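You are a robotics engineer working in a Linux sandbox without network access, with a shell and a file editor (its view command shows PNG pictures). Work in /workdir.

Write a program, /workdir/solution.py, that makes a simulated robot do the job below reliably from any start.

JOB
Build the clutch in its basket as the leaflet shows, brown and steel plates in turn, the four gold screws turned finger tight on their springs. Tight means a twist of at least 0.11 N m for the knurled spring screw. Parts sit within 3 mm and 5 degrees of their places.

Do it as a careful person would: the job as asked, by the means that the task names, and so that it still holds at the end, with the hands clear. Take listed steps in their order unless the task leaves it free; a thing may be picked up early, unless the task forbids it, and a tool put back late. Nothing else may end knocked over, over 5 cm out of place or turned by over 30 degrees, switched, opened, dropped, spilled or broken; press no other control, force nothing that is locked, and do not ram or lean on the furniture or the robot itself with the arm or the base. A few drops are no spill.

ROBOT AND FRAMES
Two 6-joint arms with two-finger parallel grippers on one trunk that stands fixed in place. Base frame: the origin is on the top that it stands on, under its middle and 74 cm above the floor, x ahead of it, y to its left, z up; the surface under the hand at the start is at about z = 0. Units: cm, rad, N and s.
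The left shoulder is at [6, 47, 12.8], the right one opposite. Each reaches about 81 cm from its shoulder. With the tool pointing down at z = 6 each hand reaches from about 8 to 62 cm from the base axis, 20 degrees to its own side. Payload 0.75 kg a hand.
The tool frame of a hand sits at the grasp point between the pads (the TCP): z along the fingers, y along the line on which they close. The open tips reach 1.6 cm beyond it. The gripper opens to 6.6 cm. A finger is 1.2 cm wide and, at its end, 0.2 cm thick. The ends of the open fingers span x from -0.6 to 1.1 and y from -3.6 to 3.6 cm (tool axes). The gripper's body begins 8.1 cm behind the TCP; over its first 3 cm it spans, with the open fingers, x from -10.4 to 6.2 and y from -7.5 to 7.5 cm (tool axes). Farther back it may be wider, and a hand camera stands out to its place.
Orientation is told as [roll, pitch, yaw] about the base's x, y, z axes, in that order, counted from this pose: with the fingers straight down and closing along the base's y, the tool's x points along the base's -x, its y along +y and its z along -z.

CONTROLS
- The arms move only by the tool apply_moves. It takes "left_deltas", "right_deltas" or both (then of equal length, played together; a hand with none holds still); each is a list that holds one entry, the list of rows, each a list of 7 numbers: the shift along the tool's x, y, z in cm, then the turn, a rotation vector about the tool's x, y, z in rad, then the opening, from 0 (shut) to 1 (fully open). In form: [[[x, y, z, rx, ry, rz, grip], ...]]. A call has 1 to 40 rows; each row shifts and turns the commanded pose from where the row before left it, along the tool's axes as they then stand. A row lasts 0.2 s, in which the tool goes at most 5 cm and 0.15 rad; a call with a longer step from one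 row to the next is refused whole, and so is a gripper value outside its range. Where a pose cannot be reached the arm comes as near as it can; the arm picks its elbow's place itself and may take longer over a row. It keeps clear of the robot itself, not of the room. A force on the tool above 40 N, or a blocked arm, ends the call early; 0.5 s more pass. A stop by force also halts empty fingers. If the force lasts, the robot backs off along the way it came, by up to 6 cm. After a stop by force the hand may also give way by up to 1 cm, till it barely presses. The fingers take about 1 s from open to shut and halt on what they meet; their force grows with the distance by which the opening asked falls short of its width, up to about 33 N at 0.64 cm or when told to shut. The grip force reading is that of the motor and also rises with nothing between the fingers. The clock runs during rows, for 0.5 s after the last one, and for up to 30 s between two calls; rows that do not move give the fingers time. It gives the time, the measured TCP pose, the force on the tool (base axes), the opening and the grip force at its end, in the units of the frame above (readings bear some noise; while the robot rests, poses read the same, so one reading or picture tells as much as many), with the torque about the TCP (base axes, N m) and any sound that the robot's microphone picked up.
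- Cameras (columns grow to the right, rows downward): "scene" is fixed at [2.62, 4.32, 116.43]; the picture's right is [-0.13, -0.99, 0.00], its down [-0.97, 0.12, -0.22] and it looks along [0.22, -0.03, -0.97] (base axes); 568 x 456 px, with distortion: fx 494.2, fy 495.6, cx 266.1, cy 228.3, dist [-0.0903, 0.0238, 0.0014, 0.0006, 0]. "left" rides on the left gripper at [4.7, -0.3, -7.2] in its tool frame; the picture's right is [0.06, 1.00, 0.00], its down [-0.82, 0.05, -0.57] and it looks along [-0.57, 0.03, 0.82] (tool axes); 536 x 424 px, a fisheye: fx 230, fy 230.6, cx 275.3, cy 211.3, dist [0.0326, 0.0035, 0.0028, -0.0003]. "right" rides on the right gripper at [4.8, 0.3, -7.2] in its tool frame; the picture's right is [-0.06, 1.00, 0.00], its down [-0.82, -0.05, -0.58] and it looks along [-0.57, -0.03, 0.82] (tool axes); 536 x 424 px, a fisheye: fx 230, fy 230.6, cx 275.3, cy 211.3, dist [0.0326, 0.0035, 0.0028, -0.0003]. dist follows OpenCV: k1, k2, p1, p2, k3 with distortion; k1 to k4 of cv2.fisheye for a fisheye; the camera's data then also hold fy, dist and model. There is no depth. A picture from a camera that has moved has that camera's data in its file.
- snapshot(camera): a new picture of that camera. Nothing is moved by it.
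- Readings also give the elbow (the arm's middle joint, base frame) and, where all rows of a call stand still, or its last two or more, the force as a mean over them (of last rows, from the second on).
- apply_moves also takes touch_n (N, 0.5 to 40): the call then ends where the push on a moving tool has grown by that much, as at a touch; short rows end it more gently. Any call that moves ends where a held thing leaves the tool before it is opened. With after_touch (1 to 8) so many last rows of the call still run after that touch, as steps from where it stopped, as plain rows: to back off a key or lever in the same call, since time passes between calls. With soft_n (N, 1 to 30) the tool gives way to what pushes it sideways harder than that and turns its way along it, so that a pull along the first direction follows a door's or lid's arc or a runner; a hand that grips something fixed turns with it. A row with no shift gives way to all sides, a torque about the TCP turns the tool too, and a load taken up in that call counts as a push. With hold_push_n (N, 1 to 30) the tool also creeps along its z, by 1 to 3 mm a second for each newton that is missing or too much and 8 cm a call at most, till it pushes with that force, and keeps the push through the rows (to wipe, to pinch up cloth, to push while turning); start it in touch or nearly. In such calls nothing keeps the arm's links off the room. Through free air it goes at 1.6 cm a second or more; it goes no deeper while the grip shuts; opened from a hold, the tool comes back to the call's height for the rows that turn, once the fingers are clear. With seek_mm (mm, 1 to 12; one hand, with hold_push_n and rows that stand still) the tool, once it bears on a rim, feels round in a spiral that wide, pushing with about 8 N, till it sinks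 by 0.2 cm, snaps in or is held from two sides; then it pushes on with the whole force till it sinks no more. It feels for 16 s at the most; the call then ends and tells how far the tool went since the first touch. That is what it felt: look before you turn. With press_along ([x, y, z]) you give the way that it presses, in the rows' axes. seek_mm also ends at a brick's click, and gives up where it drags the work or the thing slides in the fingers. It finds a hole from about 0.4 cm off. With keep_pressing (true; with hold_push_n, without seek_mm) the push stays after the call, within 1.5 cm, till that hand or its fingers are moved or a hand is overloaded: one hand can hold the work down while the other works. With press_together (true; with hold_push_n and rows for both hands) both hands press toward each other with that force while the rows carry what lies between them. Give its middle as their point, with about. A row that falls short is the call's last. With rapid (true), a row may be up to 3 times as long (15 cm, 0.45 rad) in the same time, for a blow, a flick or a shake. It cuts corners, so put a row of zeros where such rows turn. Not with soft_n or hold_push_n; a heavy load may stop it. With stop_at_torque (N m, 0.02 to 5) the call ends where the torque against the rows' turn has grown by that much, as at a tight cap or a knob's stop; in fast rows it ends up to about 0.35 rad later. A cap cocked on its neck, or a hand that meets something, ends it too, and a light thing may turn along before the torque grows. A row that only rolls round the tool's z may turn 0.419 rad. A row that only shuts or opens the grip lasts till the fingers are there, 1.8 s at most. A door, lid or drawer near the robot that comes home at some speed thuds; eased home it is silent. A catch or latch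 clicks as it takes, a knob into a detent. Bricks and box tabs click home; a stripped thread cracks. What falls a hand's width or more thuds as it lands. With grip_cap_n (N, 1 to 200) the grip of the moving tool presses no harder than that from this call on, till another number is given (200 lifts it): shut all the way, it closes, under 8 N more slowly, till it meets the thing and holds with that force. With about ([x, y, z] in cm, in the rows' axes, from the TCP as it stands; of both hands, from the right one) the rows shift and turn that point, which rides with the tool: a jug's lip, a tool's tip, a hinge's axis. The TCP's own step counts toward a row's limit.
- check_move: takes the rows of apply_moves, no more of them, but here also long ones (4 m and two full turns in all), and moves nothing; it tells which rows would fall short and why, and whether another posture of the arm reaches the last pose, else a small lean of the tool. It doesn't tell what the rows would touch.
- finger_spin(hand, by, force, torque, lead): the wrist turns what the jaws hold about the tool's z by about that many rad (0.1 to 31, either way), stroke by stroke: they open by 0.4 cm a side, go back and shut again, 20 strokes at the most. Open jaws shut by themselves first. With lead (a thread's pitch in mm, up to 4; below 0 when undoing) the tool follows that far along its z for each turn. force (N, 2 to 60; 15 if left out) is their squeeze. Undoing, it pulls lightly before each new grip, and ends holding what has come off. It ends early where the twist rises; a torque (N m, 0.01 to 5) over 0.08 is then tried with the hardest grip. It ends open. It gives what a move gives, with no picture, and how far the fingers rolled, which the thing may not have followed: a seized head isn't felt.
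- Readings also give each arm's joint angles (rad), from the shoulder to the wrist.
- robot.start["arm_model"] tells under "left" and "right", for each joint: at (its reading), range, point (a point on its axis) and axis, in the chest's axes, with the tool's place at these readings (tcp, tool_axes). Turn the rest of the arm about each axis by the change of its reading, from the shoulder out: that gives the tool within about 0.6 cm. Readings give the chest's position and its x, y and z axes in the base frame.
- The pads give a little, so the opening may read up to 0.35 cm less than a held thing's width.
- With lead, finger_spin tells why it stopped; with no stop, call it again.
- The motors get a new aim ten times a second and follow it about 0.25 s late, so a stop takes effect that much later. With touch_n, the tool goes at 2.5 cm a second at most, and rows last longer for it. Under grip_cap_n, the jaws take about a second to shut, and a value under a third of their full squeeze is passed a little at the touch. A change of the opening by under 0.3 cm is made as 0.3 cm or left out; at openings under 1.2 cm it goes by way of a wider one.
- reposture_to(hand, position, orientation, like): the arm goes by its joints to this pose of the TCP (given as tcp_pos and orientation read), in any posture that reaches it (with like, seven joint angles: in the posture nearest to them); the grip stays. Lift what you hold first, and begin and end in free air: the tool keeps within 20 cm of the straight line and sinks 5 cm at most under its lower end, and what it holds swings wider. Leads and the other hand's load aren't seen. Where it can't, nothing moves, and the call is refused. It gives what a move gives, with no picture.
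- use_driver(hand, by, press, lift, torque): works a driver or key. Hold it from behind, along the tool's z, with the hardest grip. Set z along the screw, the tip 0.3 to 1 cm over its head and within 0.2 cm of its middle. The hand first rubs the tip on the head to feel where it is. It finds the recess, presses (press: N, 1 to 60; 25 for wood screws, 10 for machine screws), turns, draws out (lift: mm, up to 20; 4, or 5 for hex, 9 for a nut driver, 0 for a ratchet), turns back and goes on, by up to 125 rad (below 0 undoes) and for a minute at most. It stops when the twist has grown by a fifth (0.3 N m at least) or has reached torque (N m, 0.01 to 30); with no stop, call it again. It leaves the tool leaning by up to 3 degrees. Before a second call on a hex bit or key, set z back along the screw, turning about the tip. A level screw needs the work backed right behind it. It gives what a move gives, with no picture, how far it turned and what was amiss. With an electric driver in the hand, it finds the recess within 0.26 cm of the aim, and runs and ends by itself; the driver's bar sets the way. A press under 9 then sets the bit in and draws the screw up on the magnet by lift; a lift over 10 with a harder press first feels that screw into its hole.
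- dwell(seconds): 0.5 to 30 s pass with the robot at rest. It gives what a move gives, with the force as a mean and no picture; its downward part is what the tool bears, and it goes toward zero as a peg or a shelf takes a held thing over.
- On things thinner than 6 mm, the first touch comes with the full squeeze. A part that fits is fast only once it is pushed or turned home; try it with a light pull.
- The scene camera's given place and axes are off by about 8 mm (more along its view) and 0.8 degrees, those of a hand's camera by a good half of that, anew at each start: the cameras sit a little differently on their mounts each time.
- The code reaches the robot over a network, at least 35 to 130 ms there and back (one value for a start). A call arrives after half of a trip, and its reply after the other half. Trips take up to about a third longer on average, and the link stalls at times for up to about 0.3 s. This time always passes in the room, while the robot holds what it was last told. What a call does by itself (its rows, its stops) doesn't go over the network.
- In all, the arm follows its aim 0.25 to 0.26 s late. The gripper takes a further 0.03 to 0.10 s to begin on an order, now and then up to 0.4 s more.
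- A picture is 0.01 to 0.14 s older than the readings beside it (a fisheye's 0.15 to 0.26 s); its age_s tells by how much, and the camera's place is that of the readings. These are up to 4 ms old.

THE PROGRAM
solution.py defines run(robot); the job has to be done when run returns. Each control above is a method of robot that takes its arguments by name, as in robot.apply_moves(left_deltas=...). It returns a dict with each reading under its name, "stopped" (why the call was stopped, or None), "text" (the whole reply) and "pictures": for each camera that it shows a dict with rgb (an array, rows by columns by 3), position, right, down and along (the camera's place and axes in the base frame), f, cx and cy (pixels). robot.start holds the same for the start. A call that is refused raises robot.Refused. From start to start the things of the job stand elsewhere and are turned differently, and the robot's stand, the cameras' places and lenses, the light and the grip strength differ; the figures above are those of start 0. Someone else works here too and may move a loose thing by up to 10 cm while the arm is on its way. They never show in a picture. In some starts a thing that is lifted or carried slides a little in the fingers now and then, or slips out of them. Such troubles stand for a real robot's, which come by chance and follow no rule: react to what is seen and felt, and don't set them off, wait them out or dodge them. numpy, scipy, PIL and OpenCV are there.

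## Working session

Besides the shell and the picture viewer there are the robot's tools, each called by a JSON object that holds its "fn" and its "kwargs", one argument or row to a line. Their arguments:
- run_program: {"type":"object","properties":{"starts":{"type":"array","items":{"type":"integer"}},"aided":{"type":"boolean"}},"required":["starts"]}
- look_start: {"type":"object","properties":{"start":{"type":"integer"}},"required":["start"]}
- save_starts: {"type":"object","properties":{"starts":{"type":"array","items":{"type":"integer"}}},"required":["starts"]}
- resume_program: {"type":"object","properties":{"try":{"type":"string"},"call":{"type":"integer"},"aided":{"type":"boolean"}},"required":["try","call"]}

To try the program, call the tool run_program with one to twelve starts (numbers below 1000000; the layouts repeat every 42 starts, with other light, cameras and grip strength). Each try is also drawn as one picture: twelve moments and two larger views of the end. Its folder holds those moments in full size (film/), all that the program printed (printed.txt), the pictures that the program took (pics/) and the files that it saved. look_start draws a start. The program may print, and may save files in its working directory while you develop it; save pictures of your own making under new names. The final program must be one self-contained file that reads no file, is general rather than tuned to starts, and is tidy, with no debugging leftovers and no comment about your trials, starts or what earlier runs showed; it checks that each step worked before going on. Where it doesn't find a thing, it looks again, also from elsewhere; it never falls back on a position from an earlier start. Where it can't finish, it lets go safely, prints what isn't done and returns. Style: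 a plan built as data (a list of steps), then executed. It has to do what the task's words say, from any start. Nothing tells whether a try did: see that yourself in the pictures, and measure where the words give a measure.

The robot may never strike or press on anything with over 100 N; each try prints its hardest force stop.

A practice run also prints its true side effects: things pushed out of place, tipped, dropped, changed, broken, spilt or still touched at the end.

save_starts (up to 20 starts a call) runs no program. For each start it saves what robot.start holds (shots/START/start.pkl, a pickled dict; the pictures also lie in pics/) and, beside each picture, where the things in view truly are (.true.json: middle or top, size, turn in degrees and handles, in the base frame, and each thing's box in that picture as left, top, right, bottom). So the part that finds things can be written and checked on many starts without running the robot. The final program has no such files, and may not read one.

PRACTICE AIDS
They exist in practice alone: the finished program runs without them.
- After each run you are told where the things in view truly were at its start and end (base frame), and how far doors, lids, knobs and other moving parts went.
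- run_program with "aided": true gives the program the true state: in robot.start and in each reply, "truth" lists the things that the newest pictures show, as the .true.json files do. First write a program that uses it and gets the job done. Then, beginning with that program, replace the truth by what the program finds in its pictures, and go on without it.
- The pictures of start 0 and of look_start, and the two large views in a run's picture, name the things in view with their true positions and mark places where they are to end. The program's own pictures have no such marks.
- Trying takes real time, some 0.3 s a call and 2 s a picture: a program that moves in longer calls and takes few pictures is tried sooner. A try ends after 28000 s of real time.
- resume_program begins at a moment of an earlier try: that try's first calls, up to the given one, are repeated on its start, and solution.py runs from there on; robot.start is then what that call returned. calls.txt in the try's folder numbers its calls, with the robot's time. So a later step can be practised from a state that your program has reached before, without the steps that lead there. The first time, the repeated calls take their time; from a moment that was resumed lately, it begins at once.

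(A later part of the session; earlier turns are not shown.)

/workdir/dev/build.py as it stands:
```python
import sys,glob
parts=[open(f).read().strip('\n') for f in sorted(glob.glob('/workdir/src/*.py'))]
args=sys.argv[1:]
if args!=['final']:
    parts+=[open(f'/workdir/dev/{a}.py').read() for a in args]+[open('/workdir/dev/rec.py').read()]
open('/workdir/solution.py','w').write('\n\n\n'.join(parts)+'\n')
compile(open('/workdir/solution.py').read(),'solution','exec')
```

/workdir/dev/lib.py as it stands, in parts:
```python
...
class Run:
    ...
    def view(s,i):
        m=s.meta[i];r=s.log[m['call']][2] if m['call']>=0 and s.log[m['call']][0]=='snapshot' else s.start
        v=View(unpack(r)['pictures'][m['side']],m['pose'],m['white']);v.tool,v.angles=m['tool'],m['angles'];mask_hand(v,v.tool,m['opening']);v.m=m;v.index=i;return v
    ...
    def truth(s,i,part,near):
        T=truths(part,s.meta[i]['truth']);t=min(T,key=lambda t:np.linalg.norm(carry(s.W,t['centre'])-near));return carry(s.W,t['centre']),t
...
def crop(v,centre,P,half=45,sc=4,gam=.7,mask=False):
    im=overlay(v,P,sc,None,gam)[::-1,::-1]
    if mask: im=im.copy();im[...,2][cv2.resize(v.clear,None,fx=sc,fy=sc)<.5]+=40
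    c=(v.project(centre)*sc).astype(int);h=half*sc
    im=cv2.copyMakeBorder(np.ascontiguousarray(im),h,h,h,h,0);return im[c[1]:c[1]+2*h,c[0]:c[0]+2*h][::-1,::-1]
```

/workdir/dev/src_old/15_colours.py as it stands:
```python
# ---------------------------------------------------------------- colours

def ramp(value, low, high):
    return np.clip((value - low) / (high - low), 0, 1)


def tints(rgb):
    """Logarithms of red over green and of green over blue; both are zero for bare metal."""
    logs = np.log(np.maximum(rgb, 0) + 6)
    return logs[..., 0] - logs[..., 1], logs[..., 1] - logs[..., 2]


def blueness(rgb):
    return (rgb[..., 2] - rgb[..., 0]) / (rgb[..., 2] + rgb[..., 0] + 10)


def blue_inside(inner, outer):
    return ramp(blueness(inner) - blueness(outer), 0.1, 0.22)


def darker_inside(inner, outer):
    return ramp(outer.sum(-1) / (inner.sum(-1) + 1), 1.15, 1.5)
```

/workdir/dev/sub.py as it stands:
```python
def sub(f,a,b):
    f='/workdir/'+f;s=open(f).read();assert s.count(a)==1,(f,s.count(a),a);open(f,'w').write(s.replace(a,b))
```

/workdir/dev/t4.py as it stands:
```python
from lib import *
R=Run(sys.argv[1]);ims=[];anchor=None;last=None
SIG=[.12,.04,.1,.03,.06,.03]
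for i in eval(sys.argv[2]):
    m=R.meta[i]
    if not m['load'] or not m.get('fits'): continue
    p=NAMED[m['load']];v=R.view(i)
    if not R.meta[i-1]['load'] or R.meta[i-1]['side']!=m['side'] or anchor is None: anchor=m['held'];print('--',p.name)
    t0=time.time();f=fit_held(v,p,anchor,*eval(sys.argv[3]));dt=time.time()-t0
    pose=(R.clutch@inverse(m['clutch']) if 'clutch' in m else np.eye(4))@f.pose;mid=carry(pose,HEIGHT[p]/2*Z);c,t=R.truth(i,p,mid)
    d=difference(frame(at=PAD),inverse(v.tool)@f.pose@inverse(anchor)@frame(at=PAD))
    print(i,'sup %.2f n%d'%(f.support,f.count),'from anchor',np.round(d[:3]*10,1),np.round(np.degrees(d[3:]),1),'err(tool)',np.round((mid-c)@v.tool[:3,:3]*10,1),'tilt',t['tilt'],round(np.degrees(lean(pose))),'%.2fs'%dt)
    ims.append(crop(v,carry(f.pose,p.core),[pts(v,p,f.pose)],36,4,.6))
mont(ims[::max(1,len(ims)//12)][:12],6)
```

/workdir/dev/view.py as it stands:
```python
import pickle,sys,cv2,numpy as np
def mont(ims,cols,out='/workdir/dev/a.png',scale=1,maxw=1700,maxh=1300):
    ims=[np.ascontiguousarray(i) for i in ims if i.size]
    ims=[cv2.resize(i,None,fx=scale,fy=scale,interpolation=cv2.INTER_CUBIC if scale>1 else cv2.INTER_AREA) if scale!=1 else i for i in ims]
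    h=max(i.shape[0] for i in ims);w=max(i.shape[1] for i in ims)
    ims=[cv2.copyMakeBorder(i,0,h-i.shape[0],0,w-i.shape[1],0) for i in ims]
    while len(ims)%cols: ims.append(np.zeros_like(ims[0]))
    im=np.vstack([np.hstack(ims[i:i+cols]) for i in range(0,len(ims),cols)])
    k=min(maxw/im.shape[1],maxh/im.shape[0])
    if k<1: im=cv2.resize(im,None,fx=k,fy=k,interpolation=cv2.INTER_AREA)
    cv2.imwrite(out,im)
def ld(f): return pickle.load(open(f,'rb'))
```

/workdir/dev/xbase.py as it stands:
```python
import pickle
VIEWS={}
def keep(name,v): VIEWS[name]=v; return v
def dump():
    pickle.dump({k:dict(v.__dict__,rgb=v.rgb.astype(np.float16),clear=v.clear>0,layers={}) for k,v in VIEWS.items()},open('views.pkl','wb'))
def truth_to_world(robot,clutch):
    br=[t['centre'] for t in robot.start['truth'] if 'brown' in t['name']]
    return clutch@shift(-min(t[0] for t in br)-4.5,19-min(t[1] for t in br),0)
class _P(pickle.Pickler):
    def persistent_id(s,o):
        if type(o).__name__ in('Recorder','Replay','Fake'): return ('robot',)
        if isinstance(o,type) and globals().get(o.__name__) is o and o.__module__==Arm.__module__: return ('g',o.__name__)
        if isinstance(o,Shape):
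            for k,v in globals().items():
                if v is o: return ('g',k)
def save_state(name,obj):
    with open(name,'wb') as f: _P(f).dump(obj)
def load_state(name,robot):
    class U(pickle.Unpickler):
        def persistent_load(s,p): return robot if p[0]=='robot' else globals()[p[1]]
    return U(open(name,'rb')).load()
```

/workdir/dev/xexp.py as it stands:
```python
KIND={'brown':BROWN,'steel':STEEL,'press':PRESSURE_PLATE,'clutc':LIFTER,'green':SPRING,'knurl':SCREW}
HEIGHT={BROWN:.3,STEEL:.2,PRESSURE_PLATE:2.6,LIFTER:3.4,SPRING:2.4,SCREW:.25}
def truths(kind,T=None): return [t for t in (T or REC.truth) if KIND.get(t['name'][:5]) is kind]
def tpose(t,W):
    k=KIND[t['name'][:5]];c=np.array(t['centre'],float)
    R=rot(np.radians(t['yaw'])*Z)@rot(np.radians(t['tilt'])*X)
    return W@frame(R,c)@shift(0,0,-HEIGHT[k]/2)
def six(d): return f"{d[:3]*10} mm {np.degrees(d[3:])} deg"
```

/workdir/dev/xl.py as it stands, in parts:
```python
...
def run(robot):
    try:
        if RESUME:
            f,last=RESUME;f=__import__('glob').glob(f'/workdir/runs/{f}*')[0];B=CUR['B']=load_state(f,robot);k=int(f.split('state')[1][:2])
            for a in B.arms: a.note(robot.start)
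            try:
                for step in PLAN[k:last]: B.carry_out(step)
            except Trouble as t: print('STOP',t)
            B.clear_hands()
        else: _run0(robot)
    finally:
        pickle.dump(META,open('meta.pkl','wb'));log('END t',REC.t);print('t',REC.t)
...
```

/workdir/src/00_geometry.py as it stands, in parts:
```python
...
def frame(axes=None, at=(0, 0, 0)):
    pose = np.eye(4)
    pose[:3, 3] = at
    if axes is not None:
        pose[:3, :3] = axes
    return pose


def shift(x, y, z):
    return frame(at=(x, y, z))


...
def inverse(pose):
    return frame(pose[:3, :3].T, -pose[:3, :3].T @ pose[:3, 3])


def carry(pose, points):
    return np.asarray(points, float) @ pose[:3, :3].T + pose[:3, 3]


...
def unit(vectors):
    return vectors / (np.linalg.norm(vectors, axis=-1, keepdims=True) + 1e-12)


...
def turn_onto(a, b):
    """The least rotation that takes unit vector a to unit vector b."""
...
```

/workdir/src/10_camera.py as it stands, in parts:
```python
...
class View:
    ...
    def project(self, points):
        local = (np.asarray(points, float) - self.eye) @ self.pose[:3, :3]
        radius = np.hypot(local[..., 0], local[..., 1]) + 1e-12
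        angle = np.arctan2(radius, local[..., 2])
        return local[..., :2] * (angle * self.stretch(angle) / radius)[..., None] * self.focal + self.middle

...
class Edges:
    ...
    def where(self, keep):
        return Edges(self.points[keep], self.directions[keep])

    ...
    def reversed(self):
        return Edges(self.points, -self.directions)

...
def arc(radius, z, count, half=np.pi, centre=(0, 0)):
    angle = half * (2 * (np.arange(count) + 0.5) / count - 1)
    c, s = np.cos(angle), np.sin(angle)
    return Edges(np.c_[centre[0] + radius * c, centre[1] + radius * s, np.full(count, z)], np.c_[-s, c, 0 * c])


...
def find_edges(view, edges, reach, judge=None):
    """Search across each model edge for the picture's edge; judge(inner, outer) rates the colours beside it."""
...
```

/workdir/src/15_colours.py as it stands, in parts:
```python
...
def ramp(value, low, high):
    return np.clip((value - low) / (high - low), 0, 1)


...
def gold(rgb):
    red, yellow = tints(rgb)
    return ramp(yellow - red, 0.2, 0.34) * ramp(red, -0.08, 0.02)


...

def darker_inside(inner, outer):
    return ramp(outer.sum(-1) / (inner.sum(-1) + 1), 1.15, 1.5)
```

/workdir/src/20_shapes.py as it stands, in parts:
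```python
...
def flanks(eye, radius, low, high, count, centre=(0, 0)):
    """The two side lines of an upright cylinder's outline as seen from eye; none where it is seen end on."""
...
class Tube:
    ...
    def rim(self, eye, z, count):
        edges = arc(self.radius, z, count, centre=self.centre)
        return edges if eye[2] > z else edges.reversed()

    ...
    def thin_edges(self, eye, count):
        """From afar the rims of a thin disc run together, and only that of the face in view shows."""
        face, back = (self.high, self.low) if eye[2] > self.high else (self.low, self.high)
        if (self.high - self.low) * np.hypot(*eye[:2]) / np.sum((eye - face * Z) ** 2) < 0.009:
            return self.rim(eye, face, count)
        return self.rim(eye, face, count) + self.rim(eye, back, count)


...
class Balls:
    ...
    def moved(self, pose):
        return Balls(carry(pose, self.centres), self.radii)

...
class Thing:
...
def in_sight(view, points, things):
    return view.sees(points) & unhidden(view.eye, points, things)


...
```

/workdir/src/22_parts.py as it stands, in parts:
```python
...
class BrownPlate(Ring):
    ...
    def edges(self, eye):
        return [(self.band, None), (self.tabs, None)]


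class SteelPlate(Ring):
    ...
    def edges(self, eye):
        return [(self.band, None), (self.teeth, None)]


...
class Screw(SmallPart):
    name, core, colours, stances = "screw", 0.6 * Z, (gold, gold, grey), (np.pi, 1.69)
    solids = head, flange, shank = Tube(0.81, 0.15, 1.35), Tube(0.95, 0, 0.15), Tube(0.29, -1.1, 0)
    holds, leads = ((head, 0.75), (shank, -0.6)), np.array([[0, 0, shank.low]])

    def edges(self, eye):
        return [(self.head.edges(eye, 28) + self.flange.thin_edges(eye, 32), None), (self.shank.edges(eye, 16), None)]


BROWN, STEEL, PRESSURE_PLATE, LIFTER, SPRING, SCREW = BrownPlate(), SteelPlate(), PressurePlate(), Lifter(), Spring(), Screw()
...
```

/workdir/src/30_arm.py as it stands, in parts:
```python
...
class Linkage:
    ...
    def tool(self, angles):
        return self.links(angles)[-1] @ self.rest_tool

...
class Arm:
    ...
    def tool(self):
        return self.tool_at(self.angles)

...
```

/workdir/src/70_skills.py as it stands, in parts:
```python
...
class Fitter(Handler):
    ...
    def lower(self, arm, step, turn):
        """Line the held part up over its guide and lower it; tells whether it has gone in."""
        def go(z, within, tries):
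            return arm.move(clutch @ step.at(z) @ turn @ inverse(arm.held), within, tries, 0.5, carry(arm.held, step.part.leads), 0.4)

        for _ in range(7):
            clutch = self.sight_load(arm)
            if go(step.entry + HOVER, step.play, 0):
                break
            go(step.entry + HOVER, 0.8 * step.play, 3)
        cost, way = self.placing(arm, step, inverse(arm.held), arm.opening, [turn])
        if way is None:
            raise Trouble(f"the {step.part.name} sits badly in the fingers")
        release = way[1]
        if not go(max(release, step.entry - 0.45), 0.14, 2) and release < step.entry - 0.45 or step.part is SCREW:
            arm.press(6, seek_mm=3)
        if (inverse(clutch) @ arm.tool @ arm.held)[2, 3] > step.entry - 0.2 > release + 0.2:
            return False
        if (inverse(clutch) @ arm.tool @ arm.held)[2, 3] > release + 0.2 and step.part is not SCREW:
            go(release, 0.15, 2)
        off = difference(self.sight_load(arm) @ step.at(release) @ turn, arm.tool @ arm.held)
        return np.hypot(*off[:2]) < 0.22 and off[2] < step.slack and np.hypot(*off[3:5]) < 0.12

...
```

View /workdir/dev/a.png

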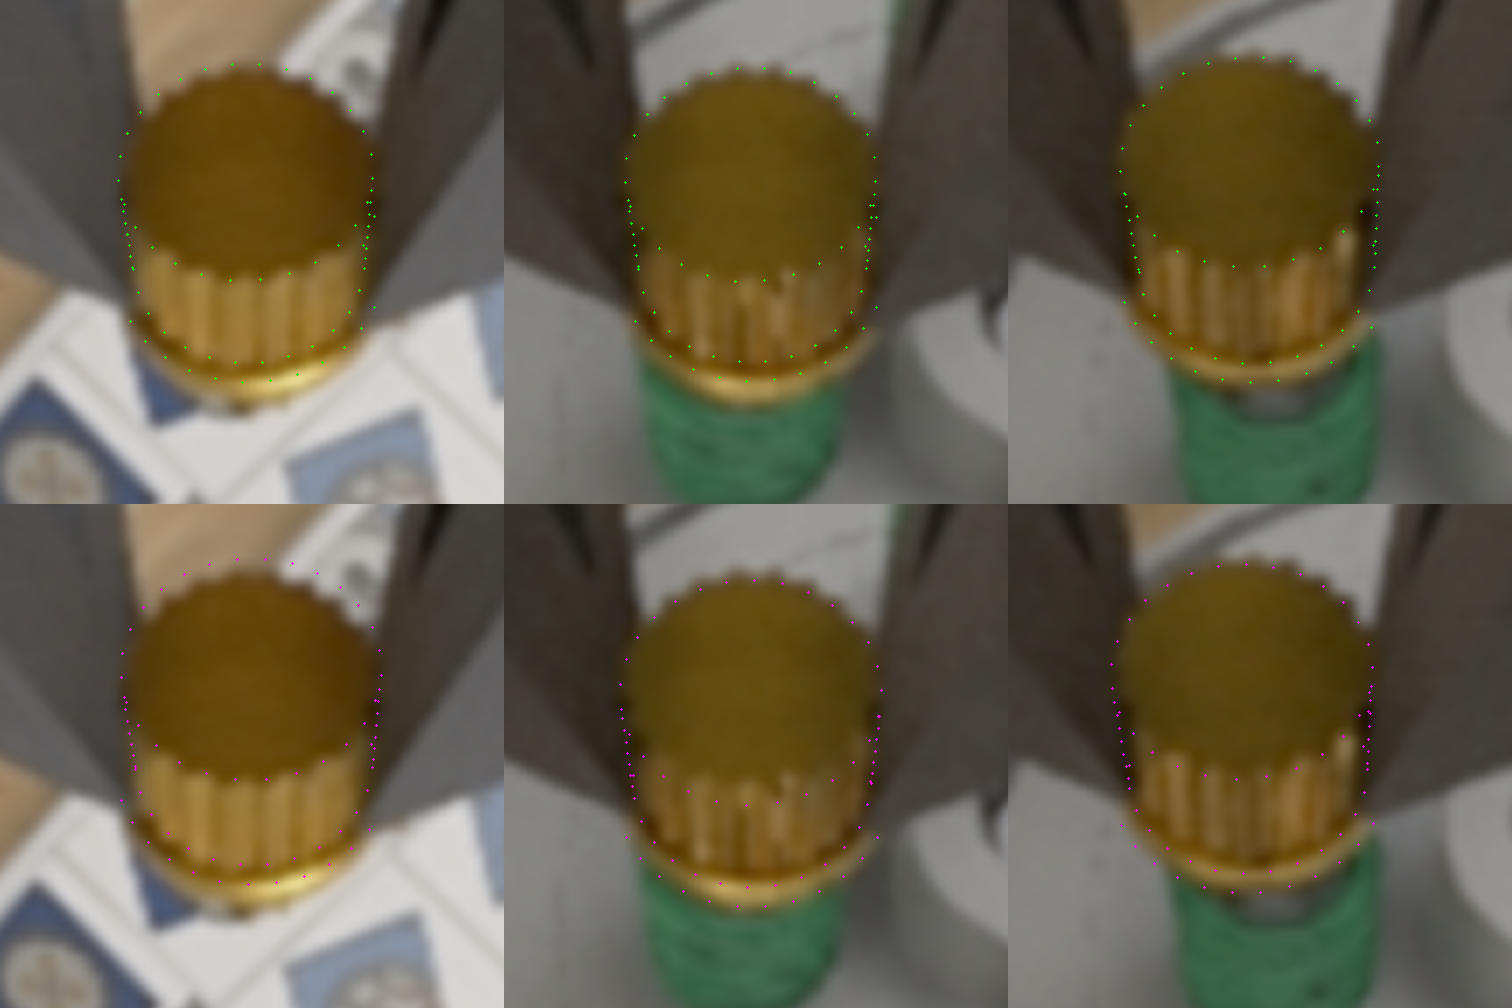

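```bash
cd /workdir/dev; cat dims2.py; ls ../runs; ls ../runs/*/views.pkl
```

```text
from lib import *
def samples(part):
    out=[]
    for d in('018_start37','019_start7','019_start19','019_start30'):
        V=load_views(d)
        for k,v in V.items():
            if part.name in k and k.startswith('close') and abs(abs(v.guess[2,2])-1)<.002 and abs(part.lowest(v.guess))<.1:
                P=frame(DOWN if part is SCREW else np.eye(3),v.guess[:3,3]);P[2,3]-=part.lowest(P)-(.05 if part is SPRING else 0);out.append((v,P))
    for d in sys.argv[2:]:
      R=Run(d)
      for i,m in enumerate(R.meta):
        if m.get('fits') and m['fits'][0][0]==part.name and not m['load'] and len(m['fits'])==1:
            g=m['fits'][0][2];c,t=R.truth(i,part,carry(g,part.core))
            if t['tilt'] in(0,180) and t['foot_top_z'][0]<.05:
                P=frame(DOWN if part is SCREW else np.eye(3),g[:3,3]);P[2,3]-=part.lowest(P)-(.05 if part is SPRING else 0);out.append((R.view(i),P))
    return out
def calib(part,model,p0,sig,S):
    p=np.array(p0,float);xy=np.zeros((len(S),2))
    for reach in(5,3,2,1.5,1.5):
        F=[]
        for k,(v,P) in enumerate(S):
            Q=shift(*xy[k],0)@P;eye=carry(inverse(Q),v.eye);G=model(eye,p);keep=[in_sight(v,carry(Q,e.points),[Thing(part,Q)]) for e,_ in G]
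            f=[find_edges(v,e.where(kp).moved(Q),reach,j) if kp.any() else (np.zeros((0,2)),np.zeros((0,2)),np.zeros(0)) for (e,j),kp in zip(G,keep)]
            F.append((eye,keep,f))
        def res(x,split=False):
            o=[]
            for k,((v,P),(eye,keep,f)) in enumerate(zip(S,F)):
                Q=shift(*x[len(p)+2*k:len(p)+2*k+2],0)@P
                o.append([((v.project(carry(Q,e.points[kp]))-s)*n).sum(1)*(t if not split else np.where(t>.25,1,np.nan)) for (e,_),kp,(s,n,t) in zip(model(eye,x[:len(p)]),keep,f)])
            return o if split else np.concatenate([y for x_ in o for y in x_]+[(x[:len(p)]-p0)/sig*.4])
        x=least_squares(res,np.r_[p,xy.ravel()],loss='cauchy',f_scale=max(.4,reach/4),max_nfev=8).x;p=x[:len(p)];xy=x[len(p):].reshape(-1,2)
    o=res(x,True);print(len(S),'views',np.round(p,3))
    for g in range(len(o[0])):
        r=np.concatenate([y[g] for y in o]);print(' group',g,len(r),'median %.2f'%np.nanmedian(r),'mad %.2f'%np.nanmedian(abs(r)),'support %.2f'%np.mean(abs(r)<.9))
    ims=[crop(v,carry(P,part.core),[carry(shift(*xy[k],0)@P,e.points[kp]) for (e,_),kp in zip(model(F[k][0],p),F[k][1])],28,5,.6) for k,(v,P) in enumerate(S)]
    mont(ims[:6]+ims[-6:],6);return p
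if __name__=='__main__':
  part=NAMED[sys.argv[1]];S=samples(part)
  if part is SPRING:
    def model(eye,p):
        def wr(r,w,z,way):
            a=wire_ring(eye,.77,.11,z0[way],way);b=wire_ring(eye,r,w,z,way)
            ring=arc(.77,z0[way],28)+arc(.77,z0[way],28).reversed();out=unit(np.cross(ring.directions,eye-ring.points));outer=(out*ring.points)[:,:2].sum(1)>0
            r2=arc(r,z,28)+arc(r,z,28).reversed();e=Edges(r2.points+w*out,ring.directions)
            return e.where((way*out[:,2]>0)&outer),e.where((way*out[:,2]>.3)&~outer)
        z0={1:2.28,-1:.12};t=wr(p[0],p[1],p[2],1);b=wr(p[0],p[1],p[3],-1)
        return [(t[0],green_ends),(b[0],green_ends),(flanks(eye,p[4],.1,2.3,8),green_ends),(t[1],None)]
    calib(part,model,[.77,.11,2.28,.12,.88],np.array([.1,.1,.1,.001,.1]),S)
  if part is LIFTER:
    def model(eye,p):
        return [(arc(p[0],p[1],16),None),(arc(p[2],p[3],20),None),(flanks(eye,p[2],1.8,3.1,5),None),(arc(p[2],p[4],20),None),(arc(p[5],p[4],32),None),(arc(p[5],p[6],32),None),(flanks(eye,p[7],.1,1.3,5)+arc(p[7],p[8],12),None)]
    calib(part,model,[.47,3.4,.58,3.15,1.65,1.1,1.43,.37,.05],np.array([.1]*9),S)
  if part is SCREW:
    def model(eye,p):
        return [(Tube(p[0],0,0).rim(eye,p[1],28),None),(flanks(eye,p[0],.25,1.25,5),None),(Tube(p[2],0,0).rim(eye,p[3],28),None),(Tube(p[2],0,0).rim(eye,p[4],28),None),(Tube(p[5],0,0).rim(eye,p[6],12),None),(flanks(eye,p[5],-1,0,4)+Tube(p[5],0,0).rim(eye,p[3],12),None)]
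    calib(part,model,[.81,1.35,.95,0,.15,.29,-1.1],np.array([.1,.001,.1,.1,.1,.1,.1]),S)
002_start1
005_start0
006_start0
007_start0
007_start15
007_start21
008_start0
009_start0
010_start0
011_start0
012_start0
013_start0
014_start0
015_start0
016_start0
017_start0
018_start37
019_start19
019_start30
019_start7
020_start0
021_start0
022_start0
../runs/008_start0/views.pkl
../runs/010_start0/views.pkl
../runs/011_start0/views.pkl
../runs/012_start0/views.pkl
../runs/013_start0/views.pkl
../runs/014_start0/views.pkl
../runs/015_start0/views.pkl
../runs/016_start0/views.pkl
../runs/017_start0/views.pkl
../runs/018_start37/views.pkl
../runs/019_start19/views.pkl
../runs/019_start30/views.pkl
../runs/019_start7/views.pkl
```

```bash
cd /workdir/dev; python - <<'E'
from lib import *
R=Run('022')
for i,(n,k,r) in enumerate(R.log):
    if 'seek_mm' in k: print(i,r['text'][r['text'].rfind('chest axes'):][70:] if 0 else [ (kk,vv) for kk,vv in r.items() if kk not in('text','truth','pictures') and not kk.startswith(('right','chest','left_j','left_el','left_tor','left_ori','left_tcp'))]); t=r['text']
print(t)
E
tail -32 ../runs/022_start0/log.txt | cut -c1-170 | head -14; awk '/===== spring 2/{f=1} /===== screw 1/{f=0} f' ../runs/022_start0/log.txt | grep -v " hold " | sed -E 's/clutch \(.*part at/at/' | cut -c1-150
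```

```text
205 [('stopped', 'stopped in row 4 (left hand): it sank and bears again, or is held from two sides; the commanded pose is now the measured one'), ('t', 917.8), ('left_force', [6.4, -10.1, 6.9]), ('left_mean force', [-1.36, 1.15, 9.56]), ('left_grip_width', 1.43), ('left_gripper_force', 32.6), ("left joints allow a turn about the tool's z of", [2.967, -2.967]), ('the left tool went since the first touch', [0.16, -0.14, -0.39]), ('stopped in row 4 (left hand)', 'it sank and bears again, or is held from two sides; the commanded pose is now the measured one')]
232 [('stopped', None), ('t', 961.7), ('left_force', [-1.3, 5.8, 12.0]), ('left_mean force', [-2.08, 2.32, 9.71]), ('left_grip_width', 1.43), ('left_gripper_force', 32.8), ("left joints allow a turn about the tool's z of", [2.967, -2.967]), ('the left tool went since the first touch', [0.04, -0.06, -0.11])]
244 [('stopped', None), ('t', 990.4), ('left_force', [-10.8, 21.3, 10.1]), ('left_mean force', [-2.44, 2.81, 9.59]), ('left_grip_width', 1.43), ('left_gripper_force', 32.3), ("left joints allow a turn about the tool's z of", [2.967, -2.967]), ('the left tool went since the first touch', [0.02, -0.05, -0.04])]
277 [('stopped', 'stopped in row 4 (left hand): it sank and bears again, or is held from two sides; the commanded pose is now the measured one'), ('t', 1036.2), ('left_force', [7.1, -13.2, 6.9]), ('left_mean force', [-2.64, 3.29, 9.53]), ('left_grip_width', 1.43), ('left_gripper_force', 32.8), ("left joints allow a turn about the tool's z of", [2.618, -3.316]), ('the left tool went since the first touch', [0.06, -0.14, -0.24]), ('stopped in row 4 (left hand)', 'it sank and bears again, or is held from two sides; the commanded pose is now the measured one')]
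285 [('stopped', None), ('t', 1060.3), ('left_force', [3.3, -12.7, 11.1]), ('left_mean force', [-3.96, 1.42, 9.78]), ('left_grip_width', 1.43), ('left_gripper_force', 33.2), ("left joints allow a turn about the tool's z of", [2.618, -3.316]), ('the left tool went since the first touch', [0.01, -0.02, -0.01])]
302 [('stopped', None), ('t', 1095.2), ('left_force', [7.7, -11.3, 11.7]), ('left_mean force', [-1.93, -0.44, 10.24]), ('left_grip_width', 1.43), ('left_gripper_force', 32.7), ("left joints allow a turn about the tool's z of", [2.618, -3.316]), ('the left tool went since the first touch', [-0.01, 0.02, -0.04])]
t: 1095.2
left_tcp_pos: [34.65, 0.92, 11.79]
left_orientation: [0.004, 0.003, -1.335]
left_force: [7.7, -11.3, 11.7]
left_mean force: [-1.93, -0.44, 10.24]
left_torque: [0.19, 0.12, -0.18]
left_grip_width: 1.43
left_gripper_force: 32.7
left_joint angles: [1.016, 0.723, 0.0, 0.836, -0.005, 1.587, -0.319]
left_elbow: [18.8, 26.31, 31.4]
right_tcp_pos: [24.84, -48.86, 23.49]
right_orientation: [0.04, 0.005, -0.058]
right_force: [-0.8, -0.4, -0.2]
right_mean force: [0.09, -0.02, -0.05]
right_torque: [0.02, -0.02, -0.04]
right_grip_width: 1.96
right_gripper_force: 0.0
right_joint angles: [-0.141, -0.559, 0.0, 2.061, 0.04, 1.648, -0.082]
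right_elbow: [-4.7, -45.51, 41.38]
left joints allow a turn about the tool's z of: [2.618, -3.316]
the left tool went since the first touch: [-0.01, 0.02, -0.04]
chest position: [-0.01, -0.01, 12.8]
chest axes: [[1.0, 0.0, 0.0001], [0.0, 1.0, 0.0], [-0.0001, 0.0, 1.0]]
[279 v73] lowered False
[281 v74] hold (-0.1 0.0 0.0 mm|0.8 0.5 0.0) w 1.43 0.72 0.84 0.86 0.87 0.86 0.84 0.87 0.81 0.74 n69 truth err [ 1.2 -2.5 -2.3] tilt 0/1 yaw -120
[281 v74]  clutch (-0.4 -0.2 0.1 mm|0.0 0.2 -0.0) 0.84 n171 part at (0.8 1.1 107.4 mm|0.9 0.0 -0.1)
[284 v75] hold (0.1 -0.0 -0.1 mm|-0.2 -0.4 -0.0) w 1.43 0.54 0.87 0.83 0.87 0.87 0.81 0.88 0.76 0.74 n68 truth err [ 0.6 -3.1 -2.9] tilt 1/0 yaw -120
[284 v75]  clutch (-0.3 -0.3 -0.3 mm|0.0 0.1 -0.0) 0.86 n162 part at (0.0 -0.4 106.2 mm|-0.1 0.3 -0.0)
[286 v75] press (-2.0 -0.5 3.3 mm|0.4 -0.9 1.7) t: 1060.3 left_tcp_pos: [34.66, 0.86, 11.82] left_orientation: [0.01, -0.047, -1.361] left_force: [3.3, -12.7, 11.1] left_
[287 v76] hold (-1.1 -0.0 -0.1 mm|0.2 -0.1 0.0) w 1.43 0.51 0.41 0.49 0.77 0.83 0.81 0.83 0.81 0.82 n69 truth err [ 0.7 -2.5 -3.4] tilt 0/0 yaw -122
[287 v76]  clutch (-0.4 -0.2 -0.3 mm|0.0 0.2 -0.0) 0.92 n152 part at (1.2 2.2 95.7 mm|0.3 -0.1 -1.7)
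[287 v76] lowered False
[289 v77] hold (0.1 -0.0 -0.3 mm|0.1 3.0 -0.1) w 1.43 0.56 0.52 0.52 0.91 0.91 0.91 0.91 0.90 0.93 n68 truth err [ 0.3 -2.1 -2.8] tilt 2/2 yaw -121
[289 v77]  clutch (-0.4 0.2 -0.0 mm|0.0 0.1 0.0) 0.89 n142 part at (-4.3 0.4 99.0 mm|1.8 -1.3 -1.1)
[293 v78] hold (-0.2 0.0 0.5 mm|-0.2 0.8 0.0) w 1.43 0.70 0.52 0.51 0.96 0.94 0.93 0.94 0.94 0.94 n69 truth err [ 0.7 -2.2 -2.7] tilt 1/1 yaw -120
[293 v78]  clutch (-0.7 -0.2 -0.6 mm|0.0 0.2 0.0) 0.89 n167 part at (0.1 1.4 108.8 mm|0.7 -0.6 0.3)
[297 v79] hold (-0.1 0.1 0.2 mm|-0.2 -0.1 -0.1) w 1.43 0.57 0.52 0.46 0.90 0.88 0.87 0.88 0.85 0.85 n69 truth err [ 0.4 -2.1 -2.6] tilt 1/1 yaw -120
[58 v14] ===== spring 2 t 674.3 cpu 3
[62 v16] locate spring [48.2 -0.5  1.2] score 0.88 truth err [0.3 0.  0.1] tilt 0/1 yaw -78
[62 v16] route 0.8 direct
[62 v16] PICK spring left [48.2 -0.5  1.2] slope 0.31 upper True table False open 3.3
[65 v17] spot (0.2 -0.6 -0.6 mm|0.4 0.6 -0.0) 0.94 n54 truth err [ 0.6 -0.7 -0.5] tilt 0/0 yaw -78
[72 v17] grasp left w 1.67 of 1.7 miss (1.5 -0.3 -2.4 mm|0.0 0.5 -0.2)
[74 v18] INSERT left slope 0.27
[76 v19]  at (-1.5 1.6 109.1 mm|0.0 0.1 0.1)
[80 v20]  at (-0.0 0.0 94.9 mm|0.6 0.4 -0.1)
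[83 v21]  at (-0.2 -0.2 71.8 mm|-0.3 -0.2 0.2)
[83 v21] lowered True
[88 v22]  clutch (-0.3 -0.2 -0.0 mm|0.0 0.1 -0.0) 0.91 n254
[88 v22] settled (0.4 -0.5 1.5 mm|0.5 -0.3 -0.0) 0.88 0.90 0.89 0.38 0.36 0.30 0.22 n52 truth err [ 0.1 -0.6  1. ] tilt 0/1 yaw -93
[88 v22] ===== spring 3 t 717.7 cpu 4
[93 v24] locate spring [ 36.9 -20.9   1.4] score 0.88 truth err [ 0.8 -0.2  2.1] tilt 0/0 yaw 1
[93 v24] route 0.1 direct
[93 v24] PICK spring right [ 36.9 -20.9   1.4] slope 0.12 upper True table False open 3.3
[96 v25] spot (0.8 -0.1 -1.3 mm|0.1 0.2 0.0) 0.88 n56 truth err [ 1.7 -0.3  0.9] tilt 0/0 yaw 1
[104 v25] grasp right w 1.67 of 1.7 miss (-1.7 -0.2 -0.4 mm|-0.3 0.4 -0.2)
[106 v26] INSERT right slope 0.07
[108 v27]  at (1.6 -3.2 114.6 mm|-1.9 2.3 -0.2)
[112 v28]  at (-1.4 -0.9 95.0 mm|0.1 -0.0 0.3)
[115 v29]  at (0.3 0.3 95.8 mm|0.1 -0.5 0.2)
[120 v30]  at (0.3 1.0 75.6 mm|-1.7 0.9 0.3)
[120 v30] lowered True
[125 v31]  clutch (-0.1 0.2 -0.1 mm|0.0 0.0 0.0) 0.88 n264
[125 v31] settled (-0.3 0.1 0.4 mm|1.1 -0.4 -0.0) 1.00 1.00 1.00 0.71 0.56 0.30 0.30 n46 truth err [ 0.6 -0.3 -0.1] tilt 0/1 yaw 13
[125 v31] ===== spring 4 t 772.3 cpu 6
[129 v33] locate spring [ 37.9 -32.    1.3] score 0.89 truth err [2.5 0.4 1.3] tilt 0/1 yaw 77
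[129 v33] route 0.1 direct
[129 v33] PICK spring right [ 37.9 -32.    1.3] slope 0.10 upper True table False open 3.3
[132 v34] spot (1.0 -0.1 -0.6 mm|0.4 -0.7 -0.0) 0.88 n56 truth err [3.3 0.2 0.7] tilt 0/0 yaw 77
[136 v34] grasp right w 1.65 of 1.7 miss (0.1 0.5 0.3 mm|-0.3 0.8 -0.3)
[138 v35] INSERT right slope 0.10
[140 v36]  at (-2.5 -3.1 112.8 mm|-0.7 0.5 -1.2)
[143 v37]  at (0.4 0.0 95.5 mm|0.1 -0.1 0.0)
[148 v38]  at (0.3 0.2 69.7 mm|0.2 -0.7 0.0)
[148 v38] lowered True
[153 v39]  clutch (-0.5 0.1 -0.3 mm|0.0 0.1 0.1) 0.87 n248
[153 v39] settled (0.2 0.1 0.8 mm|-1.1 1.7 -0.0) 0.96 0.94 0.90 0.76 0.38 0.39 0.26 n50 truth err [-0.3  0.5  0.3] tilt 0/2 yaw 165
```

```bash
cd /workdir/dev; cat > dims3.py <<'E'
from lib import *
def gold_ends(inner, outer): return ramp(gold(inner) - gold(outer), 0.0, 0.4)
def held_samples(part,runs,maxn=40):
    out=[]
    for d in runs:
        R=Run(d)
        for i,m in enumerate(R.meta):
            if m['load']==part.name and 'clutch' in m:
                v=R.view(i);fix=m['clutch']@inverse(R.clutch);g=v.tool@m['held'];c,t=R.truth(i,part,g[:3,3])
                if t['tilt']<=1: out.append((v,fix@shift(*c)@shift(0,0,-HEIGHT[part]/2)))
    return out[::max(1,len(out)//maxn)]
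def calib(part,model,p0,sig,S,show=12):
    p=np.array(p0,float);xy=np.zeros((len(S),2));ax=[turn_onto(Z,unit(carry(P,part.core)-v.eye))[:,:2] for v,P in S]
    for reach in(4,3,2,1.5,1.5):
        F=[]
        for k,(v,P) in enumerate(S):
            Q=frame(at=ax[k]@xy[k])@P;eye=carry(inverse(Q),v.eye);G=model(eye,p);keep=[in_sight(v,carry(Q,e.points),[Thing(part,Q)]) for e,_ in G]
            f=[find_edges(v,e.where(kp).moved(Q),reach,j) if kp.any() else (np.zeros((0,2)),np.zeros((0,2)),np.zeros(0)) for (e,j),kp in zip(G,keep)]
            F.append((eye,keep,f))
        def res(x,split=False):
            o=[]
            for k,((v,P),(eye,keep,f)) in enumerate(zip(S,F)):
                Q=frame(at=ax[k]@x[len(p)+2*k:len(p)+2*k+2])@P
                o.append([((v.project(carry(Q,e.points[kp]))-s)*n).sum(1)*(t if not split else np.where(t>.25,1,np.nan)) for (e,_),kp,(s,n,t) in zip(model(eye,x[:len(p)]),keep,f)])
            return o if split else np.concatenate([y for x_ in o for y in x_]+[(x[:len(p)]-p0)/sig*.4,x[len(p):]/.06*.6])
        x=least_squares(res,np.r_[p,xy.ravel()],loss='cauchy',f_scale=max(.4,reach/4),max_nfev=6).x;p=x[:len(p)];xy=x[len(p):].reshape(-1,2)
    o=res(x,True);print(len(S),'views',np.round(p,3),'mean xy',xy.mean(0),xy.std(0))
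    for g in range(len(o[0])):
        r=np.concatenate([y[g] for y in o]);print(' group',g,len(r),'median %.2f'%np.nanmedian(r),'mad %.2f'%np.nanmedian(abs(r)),'support %.2f'%np.mean(abs(r)<.9))
    ims=[crop(v,carry(P,part.core),[carry(frame(at=ax[k]@xy[k])@P,e.points[kp]) for (e,_),kp in zip(model(F[k][0],p),F[k][1])],32,6,.6) for k,(v,P) in enumerate(S)]
    mont(ims[::max(1,len(ims)//show)][:show],4);return p
if __name__=='__main__':
    S=held_samples(SCREW,sys.argv[1:],14)
    def model(eye,p):
        return [(Tube(p[0],0,0).rim(eye,p[1],28),None),(flanks(eye,p[0],.25,1.25,5),None),(arc(p[2],p[3],32).reversed(),gold_ends),(arc(p[4],p[5],28).reversed(),None)]
    calib(SCREW,model,[.78,1.35,.95,0,.85,.15],np.array([.1,.1,.01,.1,.001,.1]),S,4)
E
python dims3.py 022
```

```text
15 views [ 0.771  1.52   0.95  -0.     2.598  0.155] mean xy [-0.014 -0.005] [0.032 0.026]
 group 0 420 median -0.01 mad 0.25 support 0.89
 group 1 0 median nan mad nan support nan
 group 2 179 median nan mad nan support 0.00
 group 3 266 median 0.05 mad 0.77 support 0.24
numpy/lib/_nanfunctions_impl.py:1214: RuntimeWarning: Mean of empty slice
  return np.nanmean(a, axis, out=out, keepdims=keepdims)
numpy/_core/fromnumeric.py:3860: RuntimeWarning: Mean of empty slice.
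  return _methods._mean(a, axis=axis, dtype=dtype,
numpy/_core/_methods.py:144: RuntimeWarning: invalid value encountered in scalar divide
  ret = ret.dtype.type(ret / rcount)
/workdir/dev/dims3.py:29: RuntimeWarning: All-NaN slice encountered
  r=np.concatenate([y[g] for y in o]);print(' group',g,len(r),'median %.2f'%np.nanmedian(r),'mad %.2f'%np.nanmedian(abs(r)),'support %.2f'%np.mean(abs(r)<.9))
```

View /workdir/dev/a.png

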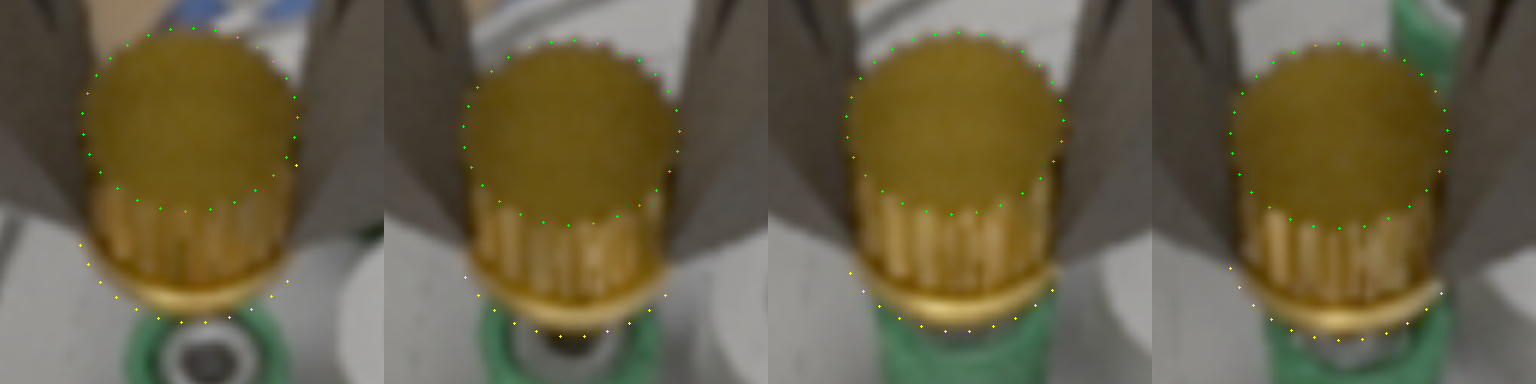

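```bash
cd /workdir/dev; python - <<'E'
from dims3 import *
S=held_samples(SCREW,['022'],14)
def model(eye,p):
    return [(Tube(p[0],0,0).rim(eye,p[1],28),None),(arc(p[2],p[3],32),gold_ends),(arc(p[4],p[5],28),None)]
calib(SCREW,model,[.78,1.35,.95,0,.85,.15],np.array([.1,.001,.001,.1,.001,.03]),S,4)
E
```

```text
15 views [0.771 1.523 0.931 0.16  2.155 0.03 ] mean xy [-0.013 -0.005] [0.032 0.026]
 group 0 420 median -0.02 mad 0.25 support 0.91
 group 1 197 median -0.00 mad 0.31 support 0.87
 group 2 274 median 0.00 mad 0.69 support 0.29
```

View /workdir/dev/a.png

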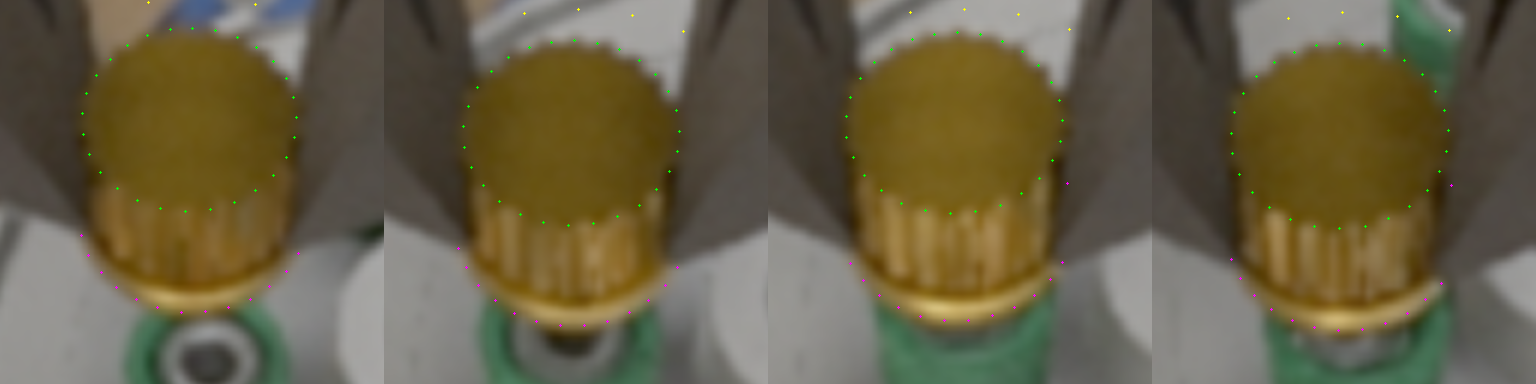

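```bash
cd /workdir/dev; python - <<'E'
from sub import sub
sub('src/22_parts.py','''        return [(self.head.edges(eye, 28) + self.flange.thin_edges(eye, 32), None), (self.shank.edges(eye, 16), None)]
''','''        knurl = replace(self.head, radius=0.78)
        head = knurl.rim(eye, knurl.high, 28) + flanks(eye, knurl.radius, knurl.low, knurl.high, 7)
        flange = (arc(0.945, 0, 32), gold_ends) if eye[2] > 0 else (self.flange.thin_edges(eye, 32), None)
        return [(head + self.shank.edges(eye, 16), None), flange]
''')
sub('src/15_colours.py','''def darker_inside(''','''def gold_ends(inner, outer):
    return ramp(gold(inner) - gold(outer), 0.0, 0.4)


def darker_inside(''')
E
python t4.py 022 "[43,44,47,48,49,52,53,54,56,57,58,60,61,62,65,66,70,73,76,77]" 1,1
```

```text
-- screw
43 sup 0.62 n64 from anchor [-1.5 -0.2  1.4] [-0.2  2.9  0.1] err(tool) [-1.  -0.7  0.7] tilt 179 177 0.04s
44 sup 0.75 n55 from anchor [-0.7  0.4  0.8] [-0.7  0.5 -0.2] err(tool) [1.6 1.4 0.4] tilt 90 90 0.04s
-- screw
47 sup 0.89 n55 from anchor [-0.7  0.2 -0.1] [-0.3 -2.3  0.1] err(tool) [0.8 0.3 0.4] tilt 90 91 0.04s
48 sup 0.82 n55 from anchor [-1.2  0.1  0.3] [-0.2 -2.9 -0. ] err(tool) [-1.6  0.  -0.5] tilt 1 1 0.04s
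49 sup 0.89 n55 from anchor [-1.1  0.1  0.3] [ 0.3 -2.3  0. ] err(tool) [-0.8  0.1 -0.1] tilt 1 2 0.05s
52 sup 0.80 n55 from anchor [-0.9  0.  -0. ] [ 0.1 -3.1 -0. ] err(tool) [-0.9  0.2 -0.1] tilt 1 0 0.04s
53 sup 0.89 n54 from anchor [-0.3 -0.1 -1.8] [-0.3 -3.6  0.1] err(tool) [-0.4 -0.1 -0.5] tilt 0 1 0.04s
54 sup 0.87 n54 from anchor [-0.6 -0.2 -0.8] [ 1.  -4.3 -0. ] err(tool) [-0.4 -0.3 -0.6] tilt 0 2 0.04s
56 sup 0.89 n54 from anchor [-0.6 -0.2 -0.9] [ 1.  -4.4 -0.1] err(tool) [-0.7 -1.  -0.9] tilt 1 2 0.04s
57 sup 0.93 n54 from anchor [-0.7 -0.1 -0.7] [ 0.9 -4.3 -0.1] err(tool) [-1.  -0.2 -0.4] tilt 4 4 0.04s
58 sup 0.91 n54 from anchor [-0.7 -0.1 -0.8] [ 0.9 -4.2 -0.1] err(tool) [-1.  -0.3 -0.7] tilt 5 4 0.05s
60 sup 0.93 n54 from anchor [-0.5 -0.1 -1.2] [ 0.8 -4.4 -0.1] err(tool) [-1.  -0.1 -1.3] tilt 5 5 0.04s
61 sup 0.84 n57 from anchor [-1.1  0.1 -1.2] [ 1.   1.2 -0.2] err(tool) [-0.7  0.1 -0.1] tilt 0 1 0.04s
62 sup 0.93 n54 from anchor [-1.  -0.1 -1.4] [ 1.1 -1.8 -0.1] err(tool) [-1.4 -0.2 -0.4] tilt 0 1 0.04s
65 sup 0.85 n54 from anchor [-1.4 -0.1 -1.9] [ 1.2 -1.8 -0.2] err(tool) [-0.4 -0.1 -0.5] tilt 0 2 0.04s
66 sup 0.87 n54 from anchor [-1.3 -0.2 -2. ] [ 0.5 -4.  -0. ] err(tool) [-0.9 -0.8 -0.8] tilt 1 0 0.04s
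70 sup 0.89 n54 from anchor [-1.2 -0.2 -1.9] [ 0.9 -3.7 -0. ] err(tool) [-0.1 -0.3 -0.5] tilt 0 1 0.04s
73 sup 0.85 n54 from anchor [-1.8 -0.1 -2. ] [ 0.1 -5.5  0. ] err(tool) [-0.4 -0.1 -0.4] tilt 0 1 0.05s
76 sup 0.89 n54 from anchor [-0.7 -0.2 -2. ] [ 0.6 -5.8 -0. ] err(tool) [-0.4 -0.3 -0.3] tilt 0 2 0.04s
77 sup 0.93 n54 from anchor [-0.9 -0.2 -1.7] [ 0.4 -8.8 -0.1] err(tool) [-0.3 -0.6 -0.5] tilt 2 2 0.04s
```

View /workdir/dev/a.png

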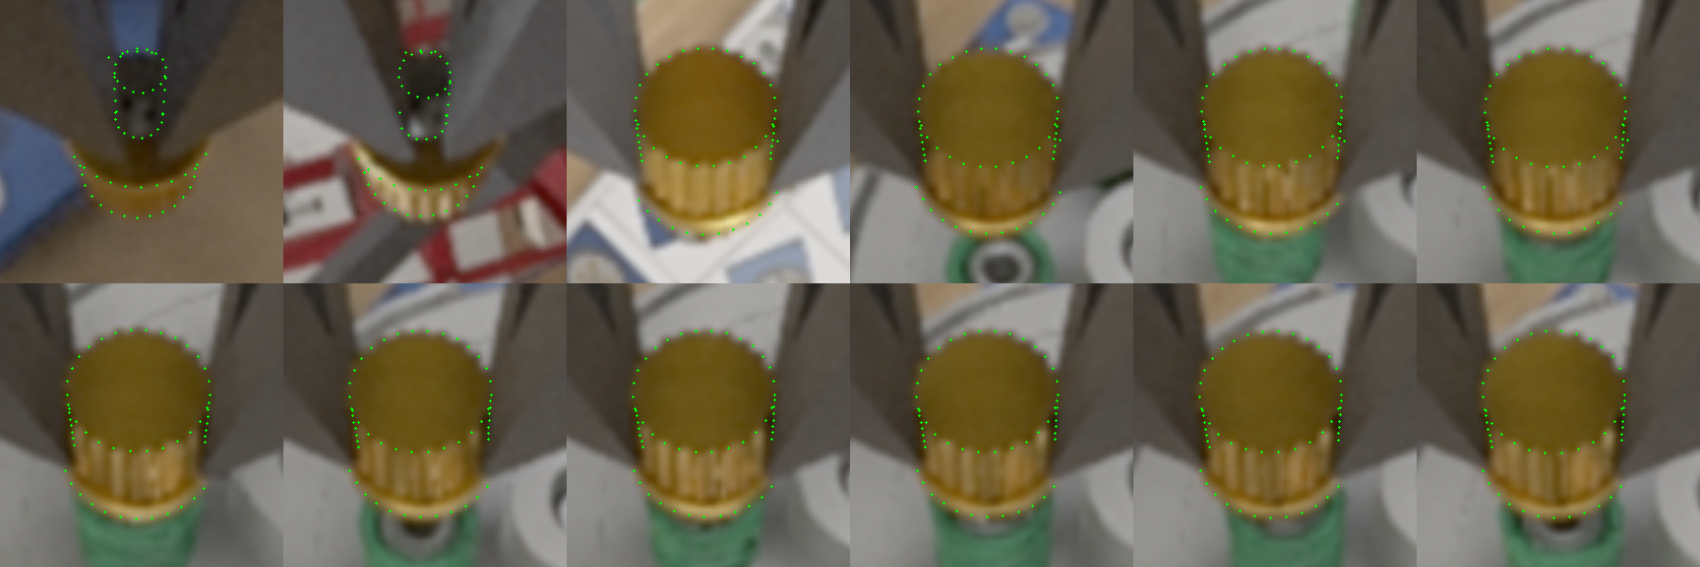

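```bash
cd /workdir/dev; head -3 ../runs/022_start0/calls.txt | cut -c1-150; tail -2 ../runs/022_start0/calls.txt | cut -c1-150; ls ../runs/022_start0/; python - <<'E'
from sub import sub
sub('src/22_parts.py','''(gold, gold, grey), (np.pi, 1.69)''','''(gold, gold, grey), (np.pi, 1.69, 0.0)''')
sub('src/70_skills.py','''0.8 * step.play, 3)''','''0.8 * step.play, 6)''')
sub('dev/xl.py',"k=int(f.split('state')[1][:2])","k=int(f.split('state')[1][:2]);CUR['off']=int(f.split('_')[-1][:-4])")
E
mv ../runs/022_start0/state11_153.pkl ../runs/022_start0/state11_506.pkl
sed -i "s/^RESUME=.*/RESUME=('022_start0\/state11',19)/" xl.py; cd ..; python dev/build.py xbase xexp xl
```

```text
1 2.1 s apply_moves
2 3.8 s apply_moves
3 5.6 s apply_moves
673 1115.9 s apply_moves
674 1121.8 s apply_moves
calls.txt
film
film.png
log.txt
meta.pkl
pics
printed.txt
rec.pkl
solution.py
state07_0.pkl
state08_58.pkl
state09_88.pkl
state10_125.pkl
state11_153.pkl
```

{"fn": "resume_program", "kwargs": {
  "try": "022_start0",
  "call": 506,
  "aided": true
}}

```text
start 0: the program ran to its end; ended at 2784 s after 1183 calls; force stops 1, the hardest at 40 N; side effects: none; picture: runs/023_start0/film.png
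truly, at the start (base frame, cm): brown friction plate middle [28.5, 19.0, 1.5], turned -90.0 degrees; steel clutch plate middle [28.5, -19.0, 1.4], turned -90.0 degrees; brown friction plate middle [28.5, 35.0, 1.5], turned -90.0 degrees; steel clutch plate middle [28.5, -35.0, 1.4], turned -90.0 degrees; brown friction plate middle [44.5, 19.0, 1.5], turned -90.0 degrees; clutch lifter middle [48.3, -44.7, 1.7], turned -32.0 degrees; pressure plate middle [49.6, 39.3, 1.3], turned -138.0 degrees; green clutch spring middle [38.8, -31.9, 1.2], turned 77.0 degrees; green clutch spring middle [49.1, -0.3, 1.2], turned -78.0 degrees; green clutch spring middle [19.7, 3.3, 1.2], turned -141.0 degrees; green clutch spring middle [37.9, -20.7, 1.2], turned 1.0 degrees; knurled spring screw middle [44.5, 6.7, 1.2], turned 86.0 degrees; knurled spring screw middle [19.4, -16.8, 1.2], turned 103.0 degrees; knurled spring screw middle [27.2, -42.6, 1.2], turned 59.0 degrees; knurled spring screw middle [27.2, -9.6, 1.2], turned 61.0 degrees; leaflet middle [63.9, -9.9, 13.3], turned -88.0 degrees
truly, at the end (base frame, cm): brown friction plate middle [33.0, 0.0, 4.8], turned 180.0 degrees; brown friction plate middle [33.0, 0.0, 5.8], turned -180.0 degrees; brown friction plate middle [33.0, 0.0, 5.3], turned -180.0 degrees; pressure plate middle [33.0, 0.0, 7.2], turned 180.0 degrees; green clutch spring middle [35.0, -1.9, 8.0], turned 166.0 degrees; green clutch spring middle [34.9, 1.9, 8.0], turned -162.0 degrees; green clutch spring middle [31.2, -1.9, 8.0], turned 12.0 degrees; knurled spring screw middle [31.1, 1.9, 9.4], turned -51.0 degrees; knurled spring screw middle [31.1, -1.9, 9.4], turned -74.0 degrees; knurled spring screw middle [34.9, -1.9, 10.0],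 turned 137.0 degrees; knurled spring screw middle [34.9, 1.9, 9.4], turned -24.0 degrees
tightening screw 1: the left hand was stopped while turning: stopped in row 16 (left hand): the held thing left the tool; the commanded pose is now the measured one
tightening screw 1: the left hand was stopped while turning: stopped in row 14 (left hand): the held thing left the tool; the commanded pose is now the measured one
tightening screw 1: the left hand was stopped while turning: stopped in row 6 (left hand): the held thing left the tool; the commanded pose is now the measured one
tightening screw 1: the left hand was stopped while turning: stopped in row 9 (left hand): the held thing left the tool; the commanded pose is now the measured one
tightening screw 2: the left hand was stopped while turning: stopped in row 14 (left hand): the held thing left the tool; the commanded pose is now the measured one
tightening screw 2: the left hand was stopped while turning: stopped in row 7 (left hand): the held thing left the tool; the commanded pose is now the measured one
tightening screw 3: the fingers missed tightening screw 3
tightening screw 3: the right arm was stopped: stopped in row 5 (right hand): the force on the tool passed its limit at 40 N (the readings are from after the stop); the commanded pose is now the measured one
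tightening screw 3: the right hand was stopped while turning: stopped in row 6 (right hand): the held thing left the tool; the commanded pose is now the measured one
screw 4: the left arm fell short of its aim
screw 4: no screw is to be seen
screw 4: no screw is to be seen
screw 4: no screw is to be seen
screw 4: no screw is to be seen
screw 4: no screw is to be seen
screw 4: no screw is to be seen
screw 4: no screw is to be seen
screw 4: no screw is to be seen
STOP gave up on screw 4
t 2784.5
calls 1183 pics 303 cpu 54
```

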